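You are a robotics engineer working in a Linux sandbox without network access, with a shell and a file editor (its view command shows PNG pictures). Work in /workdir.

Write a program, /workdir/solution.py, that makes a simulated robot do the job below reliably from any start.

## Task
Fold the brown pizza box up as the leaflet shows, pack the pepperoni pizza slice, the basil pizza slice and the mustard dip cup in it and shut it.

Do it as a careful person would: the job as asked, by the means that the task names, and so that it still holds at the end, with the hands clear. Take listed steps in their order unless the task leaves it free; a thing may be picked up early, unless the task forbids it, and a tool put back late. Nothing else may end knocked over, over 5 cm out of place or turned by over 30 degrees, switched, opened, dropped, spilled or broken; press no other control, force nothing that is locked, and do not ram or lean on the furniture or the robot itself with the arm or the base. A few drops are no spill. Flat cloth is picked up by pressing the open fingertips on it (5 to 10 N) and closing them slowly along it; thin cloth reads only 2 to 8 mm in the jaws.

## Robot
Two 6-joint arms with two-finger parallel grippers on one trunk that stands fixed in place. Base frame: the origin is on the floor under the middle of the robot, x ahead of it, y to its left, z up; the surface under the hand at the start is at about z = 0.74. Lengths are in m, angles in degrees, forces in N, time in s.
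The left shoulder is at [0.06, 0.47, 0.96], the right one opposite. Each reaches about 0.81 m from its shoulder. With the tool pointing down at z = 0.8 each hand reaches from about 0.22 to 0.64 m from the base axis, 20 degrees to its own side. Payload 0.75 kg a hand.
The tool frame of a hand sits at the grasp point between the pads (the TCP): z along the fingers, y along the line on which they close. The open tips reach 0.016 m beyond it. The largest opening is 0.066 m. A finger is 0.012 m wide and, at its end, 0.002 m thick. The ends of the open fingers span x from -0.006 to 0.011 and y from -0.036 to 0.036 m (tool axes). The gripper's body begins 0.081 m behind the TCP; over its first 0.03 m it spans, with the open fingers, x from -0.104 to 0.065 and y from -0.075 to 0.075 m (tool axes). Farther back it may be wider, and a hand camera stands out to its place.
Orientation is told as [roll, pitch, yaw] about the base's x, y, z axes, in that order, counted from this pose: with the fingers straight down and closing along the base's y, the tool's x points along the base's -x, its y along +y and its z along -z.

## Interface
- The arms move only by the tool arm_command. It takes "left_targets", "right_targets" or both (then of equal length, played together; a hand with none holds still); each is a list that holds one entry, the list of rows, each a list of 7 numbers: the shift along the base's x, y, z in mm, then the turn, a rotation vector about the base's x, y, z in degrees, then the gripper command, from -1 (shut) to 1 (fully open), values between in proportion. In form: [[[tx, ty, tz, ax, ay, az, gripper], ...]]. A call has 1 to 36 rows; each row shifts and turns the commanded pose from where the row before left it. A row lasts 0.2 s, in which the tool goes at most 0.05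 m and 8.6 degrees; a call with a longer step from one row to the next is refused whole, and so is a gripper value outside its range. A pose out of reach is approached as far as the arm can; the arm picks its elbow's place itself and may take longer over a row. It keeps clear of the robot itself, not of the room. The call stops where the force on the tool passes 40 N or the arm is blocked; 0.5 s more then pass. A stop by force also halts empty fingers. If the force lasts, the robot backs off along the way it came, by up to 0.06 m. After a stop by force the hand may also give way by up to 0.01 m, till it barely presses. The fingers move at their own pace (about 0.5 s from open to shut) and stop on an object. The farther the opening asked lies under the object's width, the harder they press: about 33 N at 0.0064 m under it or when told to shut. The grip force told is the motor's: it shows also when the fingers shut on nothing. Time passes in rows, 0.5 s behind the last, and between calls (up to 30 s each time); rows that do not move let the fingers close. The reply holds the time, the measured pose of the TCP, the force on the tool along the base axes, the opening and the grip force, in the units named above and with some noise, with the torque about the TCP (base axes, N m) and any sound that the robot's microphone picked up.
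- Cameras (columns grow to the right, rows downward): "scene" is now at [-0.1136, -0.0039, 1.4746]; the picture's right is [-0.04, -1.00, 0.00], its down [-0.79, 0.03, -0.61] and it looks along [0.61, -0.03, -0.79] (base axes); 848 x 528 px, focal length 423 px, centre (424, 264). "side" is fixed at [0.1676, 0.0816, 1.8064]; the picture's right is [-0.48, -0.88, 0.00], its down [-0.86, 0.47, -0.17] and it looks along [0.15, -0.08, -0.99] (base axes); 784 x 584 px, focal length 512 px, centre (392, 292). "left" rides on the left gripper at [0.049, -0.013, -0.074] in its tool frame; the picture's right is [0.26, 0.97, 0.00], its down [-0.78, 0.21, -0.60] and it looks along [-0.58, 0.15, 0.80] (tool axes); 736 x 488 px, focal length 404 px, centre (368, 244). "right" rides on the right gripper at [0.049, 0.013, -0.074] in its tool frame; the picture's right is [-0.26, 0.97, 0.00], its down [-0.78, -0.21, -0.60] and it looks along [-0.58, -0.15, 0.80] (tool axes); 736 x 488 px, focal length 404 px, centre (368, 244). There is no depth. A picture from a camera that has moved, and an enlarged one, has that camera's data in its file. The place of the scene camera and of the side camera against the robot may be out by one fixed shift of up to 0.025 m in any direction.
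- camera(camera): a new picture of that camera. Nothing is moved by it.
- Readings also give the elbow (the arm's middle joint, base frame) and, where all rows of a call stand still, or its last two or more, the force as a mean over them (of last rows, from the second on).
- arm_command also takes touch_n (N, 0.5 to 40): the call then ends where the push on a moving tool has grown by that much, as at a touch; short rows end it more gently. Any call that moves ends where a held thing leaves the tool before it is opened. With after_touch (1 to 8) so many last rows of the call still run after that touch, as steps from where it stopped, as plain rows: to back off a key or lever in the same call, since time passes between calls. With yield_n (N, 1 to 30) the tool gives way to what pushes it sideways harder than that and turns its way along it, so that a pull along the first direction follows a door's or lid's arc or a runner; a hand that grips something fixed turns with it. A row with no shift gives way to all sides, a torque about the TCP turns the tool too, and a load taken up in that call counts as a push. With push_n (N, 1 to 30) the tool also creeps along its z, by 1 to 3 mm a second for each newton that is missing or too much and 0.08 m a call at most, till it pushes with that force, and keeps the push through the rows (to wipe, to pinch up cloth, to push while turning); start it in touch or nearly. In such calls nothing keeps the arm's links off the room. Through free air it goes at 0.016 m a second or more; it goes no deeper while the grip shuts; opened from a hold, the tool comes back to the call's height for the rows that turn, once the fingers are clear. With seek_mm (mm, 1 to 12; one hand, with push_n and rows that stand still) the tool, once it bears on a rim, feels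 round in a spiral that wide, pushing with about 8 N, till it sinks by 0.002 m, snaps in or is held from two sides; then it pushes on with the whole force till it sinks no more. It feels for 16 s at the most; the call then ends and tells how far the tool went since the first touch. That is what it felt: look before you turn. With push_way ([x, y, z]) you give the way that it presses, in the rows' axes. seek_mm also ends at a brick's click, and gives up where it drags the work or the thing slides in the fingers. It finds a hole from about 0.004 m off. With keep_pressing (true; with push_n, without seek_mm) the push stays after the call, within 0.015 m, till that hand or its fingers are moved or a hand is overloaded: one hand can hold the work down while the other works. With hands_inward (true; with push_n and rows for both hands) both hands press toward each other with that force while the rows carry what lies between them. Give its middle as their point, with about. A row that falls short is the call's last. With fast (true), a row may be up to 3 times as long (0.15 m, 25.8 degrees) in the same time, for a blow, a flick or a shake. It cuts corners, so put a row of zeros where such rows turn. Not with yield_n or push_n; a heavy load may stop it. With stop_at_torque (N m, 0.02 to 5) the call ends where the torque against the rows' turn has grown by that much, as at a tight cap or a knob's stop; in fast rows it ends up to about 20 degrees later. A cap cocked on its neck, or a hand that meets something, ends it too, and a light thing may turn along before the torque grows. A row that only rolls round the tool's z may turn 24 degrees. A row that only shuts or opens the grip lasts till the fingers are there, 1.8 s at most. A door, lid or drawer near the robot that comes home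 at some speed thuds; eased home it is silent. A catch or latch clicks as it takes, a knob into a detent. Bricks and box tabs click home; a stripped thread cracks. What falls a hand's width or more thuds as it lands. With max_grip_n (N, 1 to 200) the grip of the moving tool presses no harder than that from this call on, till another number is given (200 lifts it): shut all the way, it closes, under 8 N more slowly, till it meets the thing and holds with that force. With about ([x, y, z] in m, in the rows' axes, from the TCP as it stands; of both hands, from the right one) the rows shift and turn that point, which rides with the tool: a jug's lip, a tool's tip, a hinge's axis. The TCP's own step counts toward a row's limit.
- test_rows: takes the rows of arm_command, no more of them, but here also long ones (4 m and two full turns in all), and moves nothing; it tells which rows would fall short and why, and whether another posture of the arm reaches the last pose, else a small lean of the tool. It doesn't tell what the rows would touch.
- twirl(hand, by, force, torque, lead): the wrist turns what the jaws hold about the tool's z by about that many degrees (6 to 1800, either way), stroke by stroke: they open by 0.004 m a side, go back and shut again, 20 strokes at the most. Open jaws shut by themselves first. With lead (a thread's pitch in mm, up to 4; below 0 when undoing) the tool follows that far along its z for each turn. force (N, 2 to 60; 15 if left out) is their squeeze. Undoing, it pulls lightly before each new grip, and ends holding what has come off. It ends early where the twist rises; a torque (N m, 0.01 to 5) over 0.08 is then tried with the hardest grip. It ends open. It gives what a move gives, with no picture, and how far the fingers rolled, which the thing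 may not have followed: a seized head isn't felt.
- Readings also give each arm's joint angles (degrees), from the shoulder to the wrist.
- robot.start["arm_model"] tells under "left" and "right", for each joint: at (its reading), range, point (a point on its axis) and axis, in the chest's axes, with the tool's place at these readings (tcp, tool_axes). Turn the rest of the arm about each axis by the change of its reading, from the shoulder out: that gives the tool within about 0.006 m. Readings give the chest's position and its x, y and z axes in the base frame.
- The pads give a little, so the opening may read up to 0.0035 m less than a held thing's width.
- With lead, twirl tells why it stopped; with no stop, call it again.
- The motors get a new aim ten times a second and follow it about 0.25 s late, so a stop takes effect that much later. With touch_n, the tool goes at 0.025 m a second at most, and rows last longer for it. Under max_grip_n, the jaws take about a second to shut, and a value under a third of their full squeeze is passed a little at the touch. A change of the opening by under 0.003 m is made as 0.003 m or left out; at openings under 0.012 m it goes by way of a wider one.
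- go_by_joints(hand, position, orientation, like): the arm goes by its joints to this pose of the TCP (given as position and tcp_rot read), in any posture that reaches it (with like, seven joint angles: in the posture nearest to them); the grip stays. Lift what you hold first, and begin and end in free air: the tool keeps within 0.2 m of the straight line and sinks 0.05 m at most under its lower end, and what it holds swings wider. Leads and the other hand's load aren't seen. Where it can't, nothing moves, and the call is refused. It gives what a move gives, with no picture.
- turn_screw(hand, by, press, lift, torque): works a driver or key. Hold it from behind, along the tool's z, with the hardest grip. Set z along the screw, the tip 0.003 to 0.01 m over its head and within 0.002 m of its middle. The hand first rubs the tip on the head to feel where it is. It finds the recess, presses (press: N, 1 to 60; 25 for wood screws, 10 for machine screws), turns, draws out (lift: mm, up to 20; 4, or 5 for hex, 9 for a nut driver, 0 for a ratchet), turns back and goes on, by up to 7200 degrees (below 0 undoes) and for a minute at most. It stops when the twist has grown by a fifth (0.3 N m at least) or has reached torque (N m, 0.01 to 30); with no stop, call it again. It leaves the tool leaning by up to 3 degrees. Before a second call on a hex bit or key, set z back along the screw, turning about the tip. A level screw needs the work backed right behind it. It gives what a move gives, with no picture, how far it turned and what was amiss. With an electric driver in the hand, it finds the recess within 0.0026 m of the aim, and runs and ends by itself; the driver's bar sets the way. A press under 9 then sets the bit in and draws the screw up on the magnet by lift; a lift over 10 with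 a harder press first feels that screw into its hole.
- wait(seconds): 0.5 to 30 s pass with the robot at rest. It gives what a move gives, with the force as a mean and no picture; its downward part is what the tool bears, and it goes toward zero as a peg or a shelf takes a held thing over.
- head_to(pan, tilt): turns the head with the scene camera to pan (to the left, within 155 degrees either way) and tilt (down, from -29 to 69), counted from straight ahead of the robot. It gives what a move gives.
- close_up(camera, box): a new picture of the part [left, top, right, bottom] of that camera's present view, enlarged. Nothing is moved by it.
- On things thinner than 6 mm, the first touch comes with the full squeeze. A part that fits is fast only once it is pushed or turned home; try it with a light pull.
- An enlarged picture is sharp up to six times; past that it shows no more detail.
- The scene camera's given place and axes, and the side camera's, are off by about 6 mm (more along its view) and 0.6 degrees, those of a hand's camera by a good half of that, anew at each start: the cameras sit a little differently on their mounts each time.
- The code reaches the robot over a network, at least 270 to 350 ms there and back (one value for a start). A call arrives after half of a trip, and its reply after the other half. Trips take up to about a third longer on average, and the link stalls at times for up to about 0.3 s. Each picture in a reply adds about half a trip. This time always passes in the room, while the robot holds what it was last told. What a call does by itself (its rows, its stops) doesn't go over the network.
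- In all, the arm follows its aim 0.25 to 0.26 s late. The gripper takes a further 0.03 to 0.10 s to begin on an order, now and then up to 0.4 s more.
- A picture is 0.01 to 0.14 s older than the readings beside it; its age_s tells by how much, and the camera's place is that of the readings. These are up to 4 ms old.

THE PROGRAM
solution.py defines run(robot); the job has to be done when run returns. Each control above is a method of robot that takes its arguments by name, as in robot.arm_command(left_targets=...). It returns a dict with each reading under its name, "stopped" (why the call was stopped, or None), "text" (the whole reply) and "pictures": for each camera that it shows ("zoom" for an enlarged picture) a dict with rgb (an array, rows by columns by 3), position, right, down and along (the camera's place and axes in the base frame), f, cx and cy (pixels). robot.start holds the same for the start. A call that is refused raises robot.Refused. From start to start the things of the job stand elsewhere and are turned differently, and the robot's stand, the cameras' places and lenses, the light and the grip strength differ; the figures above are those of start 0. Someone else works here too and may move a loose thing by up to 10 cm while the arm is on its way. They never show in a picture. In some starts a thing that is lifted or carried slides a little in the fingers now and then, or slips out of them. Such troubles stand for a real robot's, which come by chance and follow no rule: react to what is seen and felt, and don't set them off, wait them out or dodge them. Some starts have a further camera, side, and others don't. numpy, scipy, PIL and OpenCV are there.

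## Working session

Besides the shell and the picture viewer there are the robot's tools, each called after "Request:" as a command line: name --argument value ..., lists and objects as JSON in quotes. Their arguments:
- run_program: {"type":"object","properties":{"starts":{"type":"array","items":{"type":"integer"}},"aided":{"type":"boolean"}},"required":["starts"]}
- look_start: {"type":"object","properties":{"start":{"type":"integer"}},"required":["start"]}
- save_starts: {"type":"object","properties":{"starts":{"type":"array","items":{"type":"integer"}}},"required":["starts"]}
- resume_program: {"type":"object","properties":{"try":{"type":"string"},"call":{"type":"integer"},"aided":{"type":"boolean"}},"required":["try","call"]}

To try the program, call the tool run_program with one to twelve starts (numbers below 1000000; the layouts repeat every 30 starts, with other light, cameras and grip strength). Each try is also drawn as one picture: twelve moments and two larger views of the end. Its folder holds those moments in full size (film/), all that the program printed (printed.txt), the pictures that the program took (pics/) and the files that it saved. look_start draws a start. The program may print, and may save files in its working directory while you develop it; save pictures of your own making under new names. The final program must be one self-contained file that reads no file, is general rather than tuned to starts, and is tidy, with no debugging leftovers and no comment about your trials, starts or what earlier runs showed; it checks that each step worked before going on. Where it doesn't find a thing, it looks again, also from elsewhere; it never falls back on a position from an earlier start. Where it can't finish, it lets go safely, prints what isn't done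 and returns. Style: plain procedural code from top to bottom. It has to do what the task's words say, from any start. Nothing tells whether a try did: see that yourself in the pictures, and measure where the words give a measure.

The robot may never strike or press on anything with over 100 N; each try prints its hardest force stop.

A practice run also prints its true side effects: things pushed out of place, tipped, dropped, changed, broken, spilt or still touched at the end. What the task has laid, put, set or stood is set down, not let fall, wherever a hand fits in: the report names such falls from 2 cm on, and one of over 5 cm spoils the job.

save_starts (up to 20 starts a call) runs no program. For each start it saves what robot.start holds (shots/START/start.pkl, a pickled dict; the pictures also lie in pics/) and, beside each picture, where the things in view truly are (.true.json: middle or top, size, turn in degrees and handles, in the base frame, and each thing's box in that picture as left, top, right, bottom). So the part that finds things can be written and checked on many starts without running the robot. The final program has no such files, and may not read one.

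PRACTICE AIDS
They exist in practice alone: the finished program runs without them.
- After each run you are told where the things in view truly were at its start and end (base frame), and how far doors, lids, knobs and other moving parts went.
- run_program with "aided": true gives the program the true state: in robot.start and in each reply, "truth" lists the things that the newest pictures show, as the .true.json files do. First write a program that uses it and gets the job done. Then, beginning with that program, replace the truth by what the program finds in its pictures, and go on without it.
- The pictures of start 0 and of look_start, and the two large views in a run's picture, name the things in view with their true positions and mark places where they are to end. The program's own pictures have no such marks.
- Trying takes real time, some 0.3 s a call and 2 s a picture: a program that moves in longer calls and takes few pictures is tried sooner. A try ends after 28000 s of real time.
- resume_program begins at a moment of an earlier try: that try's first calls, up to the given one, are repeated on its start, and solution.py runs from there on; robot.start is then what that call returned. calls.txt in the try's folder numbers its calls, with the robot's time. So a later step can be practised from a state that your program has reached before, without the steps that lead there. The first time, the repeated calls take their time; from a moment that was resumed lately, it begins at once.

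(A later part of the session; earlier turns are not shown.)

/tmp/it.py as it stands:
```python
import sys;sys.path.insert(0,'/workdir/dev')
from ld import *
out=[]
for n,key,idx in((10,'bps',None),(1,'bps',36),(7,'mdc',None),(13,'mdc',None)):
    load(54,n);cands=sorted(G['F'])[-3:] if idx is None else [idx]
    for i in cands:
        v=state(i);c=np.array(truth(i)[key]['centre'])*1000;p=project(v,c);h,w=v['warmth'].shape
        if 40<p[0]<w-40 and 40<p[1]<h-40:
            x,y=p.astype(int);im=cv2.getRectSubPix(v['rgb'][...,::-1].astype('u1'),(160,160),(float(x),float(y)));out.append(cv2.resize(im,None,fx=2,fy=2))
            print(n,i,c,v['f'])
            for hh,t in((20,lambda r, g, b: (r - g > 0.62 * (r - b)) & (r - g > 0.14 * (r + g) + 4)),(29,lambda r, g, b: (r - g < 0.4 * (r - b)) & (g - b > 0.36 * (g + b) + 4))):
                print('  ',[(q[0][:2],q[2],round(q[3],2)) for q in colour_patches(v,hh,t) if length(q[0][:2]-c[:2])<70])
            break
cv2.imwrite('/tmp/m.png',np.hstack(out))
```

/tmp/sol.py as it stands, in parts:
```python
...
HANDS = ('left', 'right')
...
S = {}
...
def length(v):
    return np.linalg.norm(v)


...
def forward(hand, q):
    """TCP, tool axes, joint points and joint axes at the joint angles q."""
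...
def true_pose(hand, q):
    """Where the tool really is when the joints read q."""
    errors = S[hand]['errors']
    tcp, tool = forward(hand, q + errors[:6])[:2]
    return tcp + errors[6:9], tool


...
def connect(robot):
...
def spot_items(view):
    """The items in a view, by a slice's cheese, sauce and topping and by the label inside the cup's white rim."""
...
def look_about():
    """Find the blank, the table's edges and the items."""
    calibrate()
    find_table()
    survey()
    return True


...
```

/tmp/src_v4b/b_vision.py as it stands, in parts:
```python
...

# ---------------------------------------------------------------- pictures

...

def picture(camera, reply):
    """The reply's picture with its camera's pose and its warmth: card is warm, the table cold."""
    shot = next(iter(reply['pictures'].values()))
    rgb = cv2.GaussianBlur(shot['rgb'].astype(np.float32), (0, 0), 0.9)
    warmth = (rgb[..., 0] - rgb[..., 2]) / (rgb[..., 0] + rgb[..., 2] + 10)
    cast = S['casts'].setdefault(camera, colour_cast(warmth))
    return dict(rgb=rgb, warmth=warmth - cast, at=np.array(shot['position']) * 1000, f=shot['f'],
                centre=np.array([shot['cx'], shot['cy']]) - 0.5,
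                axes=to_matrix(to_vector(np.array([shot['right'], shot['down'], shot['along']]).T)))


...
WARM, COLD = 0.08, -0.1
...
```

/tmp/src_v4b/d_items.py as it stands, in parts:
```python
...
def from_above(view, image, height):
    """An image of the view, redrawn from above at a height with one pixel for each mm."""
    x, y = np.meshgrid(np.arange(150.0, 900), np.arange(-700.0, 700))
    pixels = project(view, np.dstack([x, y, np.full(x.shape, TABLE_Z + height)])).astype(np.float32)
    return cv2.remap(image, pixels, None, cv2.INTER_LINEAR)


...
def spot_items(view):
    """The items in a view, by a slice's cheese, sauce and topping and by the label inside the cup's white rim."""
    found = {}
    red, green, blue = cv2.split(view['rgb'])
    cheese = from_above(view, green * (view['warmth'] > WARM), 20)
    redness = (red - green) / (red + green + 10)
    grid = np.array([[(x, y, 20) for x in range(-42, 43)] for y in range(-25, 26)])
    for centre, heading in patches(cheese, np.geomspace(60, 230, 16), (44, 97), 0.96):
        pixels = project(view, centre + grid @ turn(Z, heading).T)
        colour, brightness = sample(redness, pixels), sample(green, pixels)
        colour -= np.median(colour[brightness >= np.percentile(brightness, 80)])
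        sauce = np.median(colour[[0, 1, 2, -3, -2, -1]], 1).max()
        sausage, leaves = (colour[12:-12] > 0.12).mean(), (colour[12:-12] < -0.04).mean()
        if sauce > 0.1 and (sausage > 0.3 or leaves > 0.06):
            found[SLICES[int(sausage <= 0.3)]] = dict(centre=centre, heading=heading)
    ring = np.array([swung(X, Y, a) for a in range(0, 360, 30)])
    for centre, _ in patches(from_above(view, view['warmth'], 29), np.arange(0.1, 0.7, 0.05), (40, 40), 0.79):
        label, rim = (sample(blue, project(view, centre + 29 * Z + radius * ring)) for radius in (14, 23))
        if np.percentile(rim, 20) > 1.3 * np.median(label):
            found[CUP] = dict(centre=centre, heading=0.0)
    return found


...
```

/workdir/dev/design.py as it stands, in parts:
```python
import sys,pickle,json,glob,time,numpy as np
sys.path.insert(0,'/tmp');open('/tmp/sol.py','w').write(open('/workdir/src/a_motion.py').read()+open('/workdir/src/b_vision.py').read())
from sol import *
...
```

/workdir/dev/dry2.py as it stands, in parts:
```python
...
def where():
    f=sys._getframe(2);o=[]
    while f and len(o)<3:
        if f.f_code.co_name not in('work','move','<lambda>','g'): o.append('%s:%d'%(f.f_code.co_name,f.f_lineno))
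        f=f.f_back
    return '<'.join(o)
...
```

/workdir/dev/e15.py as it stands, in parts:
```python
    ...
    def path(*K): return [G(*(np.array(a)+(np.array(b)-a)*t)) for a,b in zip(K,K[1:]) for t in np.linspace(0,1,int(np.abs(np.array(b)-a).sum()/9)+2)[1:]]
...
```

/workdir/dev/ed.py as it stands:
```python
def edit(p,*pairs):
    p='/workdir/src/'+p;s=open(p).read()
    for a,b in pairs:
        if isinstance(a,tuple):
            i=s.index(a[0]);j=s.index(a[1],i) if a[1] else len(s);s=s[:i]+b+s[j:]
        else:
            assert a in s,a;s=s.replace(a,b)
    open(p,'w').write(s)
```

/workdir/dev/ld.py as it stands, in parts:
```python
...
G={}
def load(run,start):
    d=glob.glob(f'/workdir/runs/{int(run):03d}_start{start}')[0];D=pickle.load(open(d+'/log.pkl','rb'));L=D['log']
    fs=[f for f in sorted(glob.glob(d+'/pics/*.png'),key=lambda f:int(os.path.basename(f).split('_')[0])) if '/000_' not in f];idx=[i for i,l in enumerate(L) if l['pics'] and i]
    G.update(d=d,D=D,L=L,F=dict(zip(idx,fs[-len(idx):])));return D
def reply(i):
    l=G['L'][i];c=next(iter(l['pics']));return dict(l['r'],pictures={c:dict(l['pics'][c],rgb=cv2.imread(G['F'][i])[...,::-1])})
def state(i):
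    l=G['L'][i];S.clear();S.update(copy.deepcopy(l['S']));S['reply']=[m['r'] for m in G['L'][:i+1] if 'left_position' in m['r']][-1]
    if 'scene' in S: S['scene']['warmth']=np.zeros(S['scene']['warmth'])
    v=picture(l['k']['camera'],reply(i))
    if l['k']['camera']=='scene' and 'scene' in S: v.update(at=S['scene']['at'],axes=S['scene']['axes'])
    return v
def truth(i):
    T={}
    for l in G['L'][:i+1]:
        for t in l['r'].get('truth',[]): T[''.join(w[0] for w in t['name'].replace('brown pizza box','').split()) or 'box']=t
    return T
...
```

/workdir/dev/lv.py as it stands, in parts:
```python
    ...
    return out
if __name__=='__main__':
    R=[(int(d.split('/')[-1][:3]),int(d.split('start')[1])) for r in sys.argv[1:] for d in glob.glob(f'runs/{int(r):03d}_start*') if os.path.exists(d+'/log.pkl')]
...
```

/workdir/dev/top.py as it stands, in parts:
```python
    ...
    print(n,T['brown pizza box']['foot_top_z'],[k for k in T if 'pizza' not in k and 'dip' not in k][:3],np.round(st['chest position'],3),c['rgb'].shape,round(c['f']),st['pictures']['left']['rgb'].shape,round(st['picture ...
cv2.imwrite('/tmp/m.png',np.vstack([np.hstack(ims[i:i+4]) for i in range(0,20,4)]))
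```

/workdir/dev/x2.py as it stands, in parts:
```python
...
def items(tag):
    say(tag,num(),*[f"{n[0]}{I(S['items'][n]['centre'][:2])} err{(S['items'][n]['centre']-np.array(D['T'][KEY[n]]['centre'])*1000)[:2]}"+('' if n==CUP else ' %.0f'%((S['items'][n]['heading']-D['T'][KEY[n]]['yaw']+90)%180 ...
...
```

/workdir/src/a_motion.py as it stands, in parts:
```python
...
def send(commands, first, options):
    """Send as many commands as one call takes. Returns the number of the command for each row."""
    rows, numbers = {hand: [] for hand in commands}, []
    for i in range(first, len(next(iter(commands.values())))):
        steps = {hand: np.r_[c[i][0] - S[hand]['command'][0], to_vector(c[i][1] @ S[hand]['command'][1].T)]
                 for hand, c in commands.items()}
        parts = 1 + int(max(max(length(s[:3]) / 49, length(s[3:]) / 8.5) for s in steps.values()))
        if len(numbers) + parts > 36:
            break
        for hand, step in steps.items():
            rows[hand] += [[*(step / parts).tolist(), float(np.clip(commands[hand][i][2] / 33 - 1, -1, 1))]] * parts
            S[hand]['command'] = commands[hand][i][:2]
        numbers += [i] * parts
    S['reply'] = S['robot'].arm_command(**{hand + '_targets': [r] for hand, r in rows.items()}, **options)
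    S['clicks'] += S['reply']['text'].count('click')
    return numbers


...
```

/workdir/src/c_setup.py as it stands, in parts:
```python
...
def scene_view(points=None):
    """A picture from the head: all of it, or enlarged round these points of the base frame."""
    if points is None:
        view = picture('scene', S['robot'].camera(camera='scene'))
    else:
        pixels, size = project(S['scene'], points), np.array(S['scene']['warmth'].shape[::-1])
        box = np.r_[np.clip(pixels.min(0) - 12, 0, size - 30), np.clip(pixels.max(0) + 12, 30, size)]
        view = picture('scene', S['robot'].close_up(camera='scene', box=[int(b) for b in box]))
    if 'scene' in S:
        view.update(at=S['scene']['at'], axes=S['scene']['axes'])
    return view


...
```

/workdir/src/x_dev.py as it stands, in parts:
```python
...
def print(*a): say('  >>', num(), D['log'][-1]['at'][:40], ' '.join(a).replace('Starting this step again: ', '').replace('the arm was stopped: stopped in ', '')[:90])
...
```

```bash
cd /workdir && python - <<'E'
import sys;sys.path.insert(0,'dev')
from ed import edit
edit('b_vision.py',
('''def picture(camera, reply):
''','''def unclipped(rgb):
    """The picture with overexposed red and blue carried on from the trend of the other two colours."""
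    trend = 2 * rgb[..., 1:2] - rgb[..., ::-1]
    return np.where(rgb > 248, np.maximum(rgb, trend), rgb)


def picture(camera, reply):
'''),
("""    rgb = cv2.GaussianBlur(shot['rgb'].astype(np.float32), (0, 0), 0.9)
""","""    rgb = unclipped(cv2.GaussianBlur(shot['rgb'].astype(np.float32), (0, 0), 0.9))
"""))
E
cat dev/it.py; cat > dev/gain.py <<'E'
# replay of the calibration of a logged run with the pictures' brightness scaled so that the card's green is G
import sys;sys.path.insert(0,'dev')
from ld import *
import ld
from multiprocessing import Pool
def card_green(rgb):
    rgb=rgb.astype('f4');w=(rgb[...,0]-rgb[...,2])/(rgb[...,0]+rgb[...,2]+10);return np.median(rgb[...,1][(w>0.1)&(rgb[...,1]>50)])
def scaled(r,g):
    c,p=next(iter(r['pictures'].items()));return dict(r,pictures={c:dict(p,rgb=np.clip(p['rgb']*g,0,255).astype('u1'))})
def job(a):
    run,start,target=a;D=load(run,start);L=G['L'];end=D['ck'][1][0];gains={}
    for i in range(1,end):
        if L[i]['pics'] and L[i]['name']=='close_up' or (L[i]['pics'] and L[i]['k']['camera']!='scene'):
            gains.setdefault(L[i]['k']['camera'],[]).append(card_green(next(iter(reply(i)['pictures'].values()))['rgb']))
    gains={c:target/np.median(v[:1] if c=='scene' else v) if target else 1. for c,v in gains.items()}
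    class R:
        start=L[0]['r'];n=0;Refused=OSError
        def __getattr__(s,name):
            def f(**k):
                while True:
                    s.n+=1
                    if s.n>end: raise IndexError
                    if L[s.n]['name']==name or not(name=='arm_command' or L[s.n]['name']=='arm_command'): break
                    if name=='arm_command': s.n-=1;return dict(S['reply'],text='',stopped=None)
                l=L[s.n];assert l['name']==name,(l['name'],name)
                return dict(scaled(reply(s.n),gains[l['k']['camera']]) if l['pics'] else l['r'],text='')
            return f
    sol.connect(R())
    try: sol.look_about()
    except Exception as e: return a,'FAIL',repr(e)[:40],{k:round(float(v),2) for k,v in S['casts'].items()}
    ref=D['ck'][1][1]
    q=np.array([30,25,85,0,70,30.]);d=[length(true_pose(h,q)[0]-(forward(h,q+ref[h]['errors'][:6])[0]+ref[h]['errors'][6:9])) for h in HANDS]
    return a,'ok',np.round([length(S['origin']-ref['origin']),*d],1),len(S['items']),[round(float(S['casts'][c]-ref['casts'][c]),2) for c in S['casts']]
if __name__=='__main__':
    for r in Pool(2).map(job,[(r,s,t) for r,s in eval(sys.argv[1]) for t in eval(sys.argv[2])]): print(*r)
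E
python dev/gain.py "[(69,5),(70,15),(72,36),(72,63)]" "[0,70,225,255,280]" 2>&1 | cut -c1-150
```

```text
import sys,time;sys.path.insert(0,'/workdir/dev')
from ld import *
KEY={'pepperoni slice':'pps','basil slice':'bps','dip cup':'mdc'}
for run,n in eval(sys.argv[1]):
    load(run,n);E={k:[] for k in KEY};miss=[];t0=time.time();m=0
    for i in sorted(G['F']):
        l=G['L'][i]
        if l['k']['camera']!='scene' or 'table edge' not in l['S']: continue
        v=state(i);f=spot_items(v);T=truth(i);h,w=v['warmth'].shape;m+=1
        fresh=[''.join(w[0] for w in t['name'].split()) for t in l['r'].get('truth',[])]
        for k,s in KEY.items():
            c=np.array(T[s]['centre'])*1000;p=project(v,c);inview=60<p[0]<w-60 and 60<p[1]<h-60 and c[2]<757 and s in fresh
            if k in f:
                e=np.r_[(f[k]['centre']-c)[:2],0 if k==CUP else (f[k]['heading']-T[s]['yaw']+90)%180-90]
                if length(e)>20: print('  WRONG',i,k,f[k],c)
                elif c[2]<757: E[k].append(np.r_[e,np.hstack(f[k].get('dbg',[0]))])
            elif inview: miss.append((i,k[0]))
    print(n,'miss',miss,'%.2f s'%((time.time()-t0)/m))
    for k in E:
        if E[k]: print('   ',k[0],len(E[k]),np.mean(E[k],0)[:3],'sd',np.std(E[k],0)[:3],np.min(E[k],0)[3:],np.max(E[k],0)[3:])
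(69, 5, 0) ok [0. 0. 0.] 3 [0.0, 0.0, 0.0]
(69, 5, 70) ok [0.1 0.  0.1] 3 [0.0, 0.0, -0.01]
(69, 5, 225) ok [0.5 0.3 0.4] 3 [0.0, 0.01, 0.01]
(69, 5, 255) ok [0.2 0.3 0.4] 2 [0.0, 0.01, -0.03]
(69, 5, 280) ok [0.4 0.6 0.7] 1 [-0.02, 0.01, -0.04]
(70, 15, 0) ok [0. 0. 0.] 3 [0.0, 0.0, 0.0]
(70, 15, 70) ok [0.1 0.1 0.1] 3 [0.0, 0.0, 0.0]
(70, 15, 225) ok [0.2 0.3 0.7] 3 [-0.02, 0.0, 0.01]
(70, 15, 255) ok [0.7 0.7 0.6] 1 [-0.03, -0.02, 0.01]
(70, 15, 280) FAIL AssertionError(('camera', 'head_to')) {'scene': 0.15}
(72, 36, 0) ok [0. 0. 0.] 3 [0.0, 0.0, 0.0]
(72, 36, 70) ok [0. 0. 0.] 3 [0.0, 0.0, 0.0]
(72, 36, 225) ok [0.7 0.7 0.9] 3 [-0.01, 0.01, 0.0]
(72, 36, 255) ok [0.1 0.1 0.2] 3 [-0.01, -0.01, -0.01]
(72, 36, 280) FAIL AssertionError(('camera', 'head_to')) {'scene': 0.13}
(72, 63, 0) ok [0. 0. 0.] 3 [0.0, 0.0, 0.0]
(72, 63, 70) ok [0. 0. 0.] 3 [0.0, -0.01, 0.0]
(72, 63, 225) ok [0.7 0.4 0.6] 3 [0.0, 0.01, 0.0]
(72, 63, 255) ok [0.8 0.8 0.7] 2 [0.0, 0.0, -0.01]
(72, 63, 280) ok [0.7 0.7 1.7] 2 [-0.01, -0.02, -0.02]
```

```bash
cd /workdir && cat > dev/ig.py <<'E'
# item detection at scaled brightness, counted against what is found at the real brightness
import sys;sys.path.insert(0,'dev')
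from ld import *
import ld,gain
from multiprocessing import Pool
KEY={'pepperoni slice':'pps','basil slice':'bps','dip cup':'mdc'}
TG=eval(sys.argv[2])
def job(a):
    load(*a);L=G['L'];r0=ld.reply
    z=[i for i in sorted(G['F']) if L[i]['name']=='close_up'][0];g0=gain.card_green(r0(z)['pictures']['zoom']['rgb'])
    res={t:np.zeros(4,int) for t in TG};worst={t:0 for t in TG}
    for i in [i for i in sorted(G['F']) if 'look_round' in L[i]['at']][::2]:
        T=truth(i)
        for t in TG:
            ld.reply=(lambda i:gain.scaled(r0(i),t/g0)) if t else r0
            f=spot_items(state(i))
            for j,(k,s) in enumerate(KEY.items()):
                if k in f:
                    e=length((f[k]['centre']-np.array(T[s]['centre'])*1000)[:2])
                    if e>8 and T[s]['centre'][2]<0.758: res[t][3]+=1
                    else: res[t][j]+=1
    ld.reply=r0
    return a,round(g0),*[f'{t}:{res[t]}' for t in TG]
if __name__=='__main__':
    for r in Pool(2).map(job,eval(sys.argv[1])): print(*r)
E
python dev/ig.py "[(69,5),(69,10),(70,15),(70,19),(72,36),(72,63)]" "[0,70,200,225,240,255]" 2>&1 | cut -c1-170
```

```text
(69, 5) 185 0:[ 5  0  4 15] 70:[ 5  0  4 15] 200:[ 5  0  4 15] 225:[ 5  0  4 15] 240:[ 4  0  4 11] 255:[ 0  0  4 11]
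(69, 10) 147 0:[11 10  5  0] 70:[11 10  5  0] 200:[11 10  5  0] 225:[6 9 5 0] 240:[3 2 2 0] 255:[3 2 2 0]
(70, 15) 110 0:[6 8 9 0] 70:[6 7 9 0] 200:[6 8 9 0] 225:[1 7 9 0] 240:[4 0 9 0] 255:[1 2 9 0]
(70, 19) 136 0:[7 7 7 0] 70:[7 7 7 0] 200:[7 7 7 0] 225:[7 7 7 0] 240:[6 6 4 0] 255:[6 6 4 0]
(72, 36) 124 0:[ 0  3  0 24] 70:[ 0  3  0 24] 200:[ 0  3  0 24] 225:[ 0  3  0 24] 240:[ 0  3  0 20] 255:[ 0  3  0 19]
(72, 63) 154 0:[6 9 9 0] 70:[6 5 9 0] 200:[6 9 9 0] 225:[6 9 9 0] 240:[4 9 9 0] 255:[5 9 9 0]
```

```bash
cd /workdir && python dev/it.py "[(69,5),(72,36),(69,10),(72,31),(72,48)]" 2>&1 | cut -c1-170 | head -40
```

```text
5 miss [(444, 'p'), (444, 'b'), (445, 'p'), (445, 'b')] 0.19 s
    p 22 [-5.89 -4.94 -0.75] sd [0.61 0.03 0.37] [0.] [0.]
    b 23 [-6.27 -6.54 -0.46] sd [0.87 1.27 0.22] [0.] [0.]
    d 14 [-6.18 -5.75  0.  ] sd [4.09 0.4  0.  ] [0.] [0.]
36 miss [(485, 'p'), (485, 'b'), (486, 'p'), (486, 'b')] 0.19 s
    p 25 [ 6.09 -9.47 -0.84] sd [4.63 0.75 0.41] [0.] [0.]
    b 23 [ 5.85 -8.7  -0.85] sd [5.82 2.53 0.46] [0.] [0.]
    d 19 [-1. -9.  0.] sd [0. 0. 0.] [0.] [0.]
10 miss [(451, 'p'), (451, 'b'), (452, 'p'), (452, 'b')] 0.18 s
    p 28 [ 3.2  -0.9  -0.45] sd [0.21 0.78 0.48] [0.] [0.]
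    b 23 [ 3.49 -1.16 -0.37] sd [0.63 0.9  0.37] [0.] [0.]
    d 11 [ 2.73 -0.91  0.  ] sd [2.89 1.18 0.  ] [0.] [0.]
31 miss [(445, 'p'), (445, 'b'), (446, 'p'), (446, 'b')] 0.20 s
    p 29 [-6.6  -0.52 -0.08] sd [0.77 0.27 0.17] [0.] [0.]
    b 28 [-7.57 -0.8   0.27] sd [1.36 0.1  0.14] [0.] [0.]
    d 14 [-7.61 -0.36  0.  ] sd [0.39 1.23 0.  ] [0.] [0.]
48 miss [(449, 'p'), (449, 'b'), (450, 'p'), (450, 'b')] 0.20 s
    p 27 [-2.8   6.77  1.06] sd [4.21 0.92 0.36] [0.] [0.]
    b 24 [-5.33  7.05  1.07] sd [5.4  2.14 0.32] [0.] [0.]
    d 16 [-2.19  5.92  0.  ] sd [7.01 2.62 0.  ] [0.] [0.]
```

```bash
cd /workdir && sed -i 's/e>8 and/e>18 and/' dev/ig.py && python - <<'E'
import sys;sys.path.insert(0,'dev')
from ed import edit
edit('d_items.py',("np.geomspace(60, 230, 16)","np.geomspace(50, 330, 22)"))
edit('b_vision.py',
(('def unclipped(rgb):','def picture'),'''def unclipped(rgb):
    """The picture with overexposed colours carried on from the trend of the others, as on card, cheese and table."""
    red, green, blue = cv2.split(rgb)
    green = np.where((np.minimum(red, green) > 248) & (blue < 245), np.maximum(green, 1.2 * blue), green)
    red, blue = (np.where(a > 248, np.maximum(a, 2 * green - b), a) for a, b in ((red, blue), (blue, red)))
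    return np.dstack([red, green, blue])


'''))
E
python dev/ig.py "[(69,5),(69,10),(70,15),(70,19),(72,36),(72,63)]" "[0,70,200,225,240,255]" 2>&1 | cut -c1-170; cat > /tmp/c.py <<'E'
import sys;sys.path.insert(0,'dev')
from ld import *
import ld,gain
load(70,15);L=G['L'];r0=ld.reply;z=[i for i in sorted(G['F']) if L[i]['name']=='close_up'][0];g0=gain.card_green(r0(z)['pictures']['zoom']['rgb'])
i=[i for i in sorted(G['F']) if 'look_round' in L[i]['at']][-1];O=[]
for t in (150,225,255):
    ld.reply=lambda i:gain.scaled(r0(i),t/g0)
    v=state(i);print(t,list(spot_items(v)));c=np.array(truth(i)['pps']['centre'])*1000;x,y=int(c[0]-150),int(c[1]+700)
    red,green,blue=cv2.split(v['rgb'])
    cut=lambda im:from_above(v,im,20)[y-70:y+70,x-110:x+50]
    O.append(np.hstack([np.clip(cut(v['rgb'])[...,::-1],0,255),np.dstack([cut(green*(v['warmth']>WARM))*.75]*3),np.dstack([np.clip(cut((red-green)/(red+green+10))*600+60,0,255)]*3)]))
cv2.imwrite('/tmp/m.png',cv2.resize(np.vstack(O).astype('u1'),None,fx=2,fy=2))
E
python /tmp/c.py
```

```text
(69, 5) 185 0:[ 8 10  6  0] 70:[ 8 10  6  0] 200:[ 8 10  6  0] 225:[ 8 10  6  0] 240:[8 8 6 0] 255:[3 3 6 0]
(69, 10) 147 0:[11 10  5  0] 70:[11 10  5  0] 200:[11 10  5  0] 225:[ 4 10  5  0] 240:[3 8 2 1] 255:[0 3 2 0]
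(70, 15) 110 0:[6 8 9 0] 70:[6 7 9 0] 200:[6 8 9 0] 225:[6 7 9 0] 240:[5 8 9 0] 255:[0 7 9 0]
(70, 19) 136 0:[7 7 7 0] 70:[7 7 7 0] 200:[7 7 7 0] 225:[7 7 7 0] 240:[7 2 4 0] 255:[6 6 4 0]
(72, 36) 124 0:[ 8 10  8  1] 70:[ 8 10  8  1] 200:[ 8 10  8  1] 225:[ 8 10  8  1] 240:[ 8 10  8  1] 255:[7 7 8 0]
(72, 63) 154 0:[6 9 9 0] 70:[6 9 9 0] 200:[ 6  9 10  0] 225:[6 9 9 0] 240:[6 9 9 0] 255:[4 9 9 0]
150 ['pepperoni slice', 'basil slice', 'dip cup']
225 ['pepperoni slice', 'basil slice', 'dip cup']
255 ['pepperoni slice', 'basil slice', 'dip cup']
```

View /tmp/m.png

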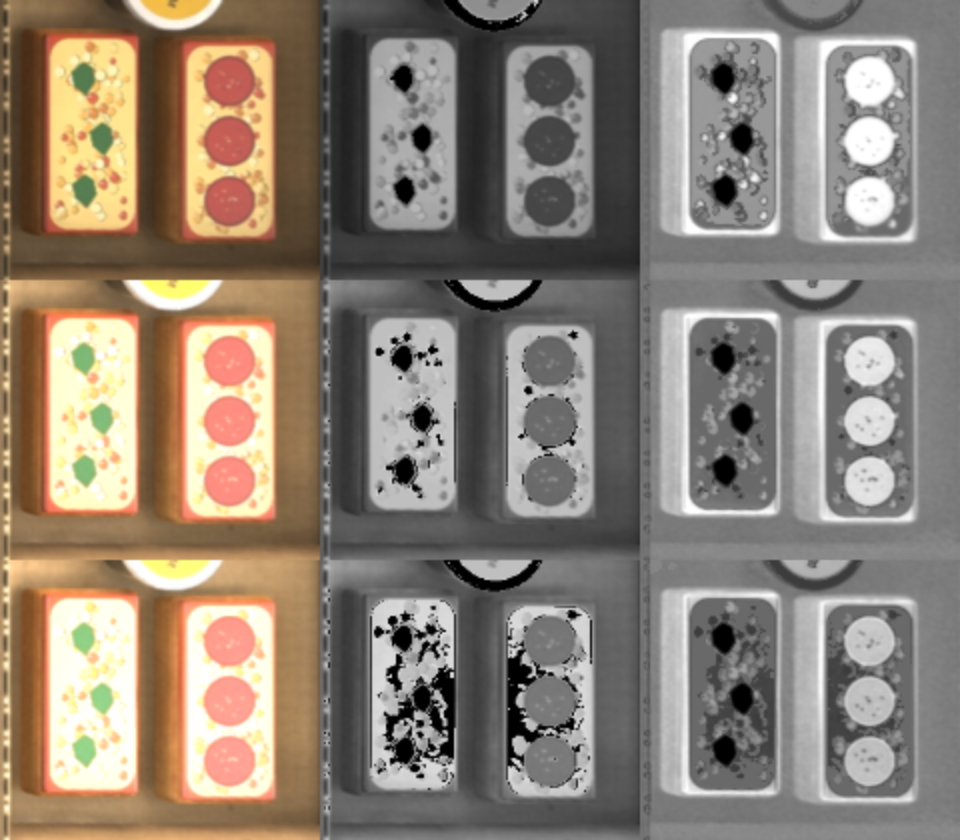

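```bash
cd /workdir && python - <<'E'
import sys;sys.path.insert(0,'dev')
from ed import edit
edit('d_items.py',("green * (view['warmth'] > WARM), 20)","green * ((view['warmth'] > WARM) | (green > 235)), 20)"))
E
python dev/ig.py "[(69,5),(69,10),(70,15),(70,19),(72,36),(72,63)]" "[0,70,200,225,240,255]" 2>&1 | cut -c1-170; cp src/b_vision.py /tmp/bv_g.py; cp src/d_items.py /tmp/di_g.py; python - <<'E'
import sys;sys.path.insert(0,'dev')
from ed import edit
edit('d_items.py',("np.geomspace(50, 330, 22)","np.geomspace(50, 245, 20)"))
edit('b_vision.py',
(('def unclipped(rgb):','def picture'),'''def unclipped(rgb):
    """The picture with overexposed red and blue carried on from the trend of the other two colours."""
    trend = 2 * rgb[..., 1:2] - rgb[..., ::-1]
    return np.where(rgb > 248, np.maximum(rgb, trend), rgb)


'''))
E
echo; python dev/ig.py "[(69,5),(69,10),(70,15),(70,19),(72,36),(72,63)]" "[0,70,200,225,240,255]" 2>&1 | cut -c1-170
```

```text
(69, 5) 185 0:[ 8 10  6  0] 70:[ 8 10  6  0] 200:[ 8 10  6  0] 225:[ 8 10  6  0] 240:[ 8 10  6  0] 255:[ 8 10  6  0]
(69, 10) 147 0:[11 10  5  0] 70:[11 10  5  0] 200:[11 10  5  0] 225:[ 4 10  5  0] 240:[ 9 10  2  0] 255:[ 0 10  2  0]
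(70, 15) 110 0:[6 8 9 0] 70:[6 7 9 0] 200:[6 8 9 0] 225:[6 7 9 0] 240:[6 8 9 0] 255:[6 7 9 0]
(70, 19) 136 0:[7 7 7 0] 70:[7 7 7 0] 200:[7 7 7 0] 225:[7 7 7 0] 240:[7 7 4 0] 255:[7 7 4 0]
(72, 36) 124 0:[ 8 10  8  1] 70:[ 8 10  8  1] 200:[ 8 10  8  1] 225:[ 8 10  8  1] 240:[ 8 10  8  1] 255:[ 8 10  8  1]
(72, 63) 154 0:[6 9 9 0] 70:[6 9 9 0] 200:[ 6  9 10  0] 225:[6 9 9 0] 240:[6 9 9 0] 255:[6 9 9 0]

(69, 5) 185 0:[ 8 10  6  0] 70:[ 8 10  6  0] 200:[ 8 10  6  0] 225:[ 8 10  6  0] 240:[ 8 10  6  0] 255:[ 8 10  6  0]
(69, 10) 147 0:[11 10  5  0] 70:[11 10  5  0] 200:[11 10  5  0] 225:[11 10  5  0] 240:[11 10  2  0] 255:[ 5 10  2  0]
(70, 15) 110 0:[6 8 9 0] 70:[6 7 9 0] 200:[6 8 9 0] 225:[6 8 9 0] 240:[6 8 9 0] 255:[6 7 9 0]
(70, 19) 136 0:[7 7 7 0] 70:[7 7 7 0] 200:[7 7 7 0] 225:[7 7 7 0] 240:[7 7 4 0] 255:[7 7 4 0]
(72, 36) 124 0:[ 8 10  8  1] 70:[ 8 10  8  1] 200:[ 8 10  8  1] 225:[ 8 10  8  1] 240:[ 8 10  8  1] 255:[ 8 10  8  1]
(72, 63) 154 0:[6 9 9 0] 70:[6 9 9 0] 200:[6 9 9 0] 225:[6 9 9 0] 240:[6 9 9 0] 255:[6 9 9 0]
```

```bash
cd /workdir && cat src/[a-w]_*.py > solution.py && cp solution.py keep/v6.py && python -c "import solution" && awk 'length>120' solution.py | wc -l && wc -l solution.py && (timeout 400 python dev/lv.py 69 70 72 74 | tail -5)
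```

```text
0
1516 solution.py
(74, 64) 9 post back wall EXC 'loose'
(74, 64) 10 pre far wing EXC 'loose'
(74, 64) 10 post far wing EXC 'loose'
(74, 64) 10 post far wing EXC 'loose'
377 cases 377 bad
```

```bash
cd /workdir && cat dev/lv.py && grep -n "loose" solution.py
```

```text
# verdict check of locate on folded and unfolded panels
import sys;sys.path.insert(0,'dev')
from ld import *
from multiprocessing import Pool
import re
def code(n,m):
    lr=lambda s:{'near':'r','far':'l'}[s] if m==1 else {'near':'l','far':'r'}[s]
    w=n.split()
    if w[0] in('near','far'): return lr(w[0])+{'side':'s','front':'fe','back':'be','wing':'lw'}[w[1]]
    return {'front wall':'fw','back wall':'bw','lid':'l','flap':'lf'}[n]
CASES={2:('near side',{'near side':87,'near front ear':-25,'near back ear':-25}),3:('far side',{'far side':87,'far front ear':-25,'far back ear':-25}),
 4:('far front ear',{'far front ear':86}),5:('near front ear',{'near front ear':86}),6:('far back ear',{'far back ear':86}),7:('near back ear',{'near back ear':86}),
 9:('back wall',{'back wall':41,'lid':17}),10:('far wing',{'back wall':None,'lid':None,'far wing':88}),11:('near wing',{'back wall':None,'lid':None,'near wing':88}),
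 12:('flap',{'back wall':32,'lid':16,'flap':74})}
def job(rs):
    D=load(*rs);L=G['L'];out=[]
    for step,(name,pri) in CASES.items():
        if step not in D['ck']: continue
        a=D['ck'][step][0];b=D['ck'][step+1][0] if step+1 in D['ck'] else len(L)-1
        ids=[i for i in range(a+1,b+1) if L[i]['pics'] and 'locate' in L[i]['at']]
        pre=[i for i in ids if 'bring' in L[i]['at']];post=[i for i in ids if re.match(r'scene_view:\d+<card_view:\d+<locate:\d+<fold_',L[i]['at'])]
        for kind,i in [('pre',i) for i in pre[-1:]]+[('post',i) for i in (post[-1:] if step==9 else post)]:
            v=state(i);sol.card_view=lambda:v;sol.scene_view=lambda:v
            S['folds'].update({k:x for k,x in pri.items() if x is not None})
            try: sol.locate(*pri)
            except Exception as e: out.append((rs,step,kind,name,'EXC',str(e)));continue
            T=truth(i);fresh=[''.join(w[0] for w in t['name'].replace('brown pizza box','').split()) for t in L[i]['r'].get('truth',[])]
            err={}
            for n in pri:
                c=code(n,S['mirror']);tv=T[c]['now'] if c in T and (c in fresh or kind=='pre') else np.nan
                err[n]=(round(float(S['folds'][n])),tv)
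            out.append((rs,step,kind,name,i,err))
    return out
if __name__=='__main__':
    R=[(int(d.split('/')[-1][:3]),int(d.split('start')[1])) for r in sys.argv[1:] for d in glob.glob(f'runs/{int(r):03d}_start*') if os.path.exists(d+'/log.pkl')]
    res=sum(Pool(6).map(job,R),[]);bad=0
    for rs,step,kind,name,i,err in res:
        if i=='EXC': print(rs,step,kind,name,i,err);bad+=1;continue
        s,t=err[name]
        thr={'side':78,'wall':25,'flap':55}.get(name.split()[-1],60)
        wrong=(s>thr)!=(kind=='post')
        off=[n for n,(s,t) in err.items() if abs(s-t)>(8 if n in('back wall','lid') else 15)]
        if wrong or (off and kind=='post'): print(rs,step,kind,i,'WRONG' if wrong else 'off',{n:(s,round(t) if t==t else None) for n,(s,t) in err.items()});bad+=wrong
    print(len(res),'cases',bad,'bad')
172:             casts={}, folds=dict.fromkeys(PANELS, 0.0), loose=(), bent=set(), clicks=0, locked=False)
913:    more = (*[name for name in S['loose'] if name not in hinges], *hinges)
1110:    S['loose'] = name, f'{side} front ear', f'{side} back ear'
1132:    S['folds'].update(zip(S['loose'], (87, -25, -25)))
1133:    locate(*S['loose'])
1161:    S['loose'] = ()
1251:    S['loose'] = 'front wall', 'wall top', 'inner wall'
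1253:        locate(*S['loose'])
1263:    S['folds'].update(dict.fromkeys(S['loose'], 90))
1288:    S['loose'] = 'back wall', 'lid'
```

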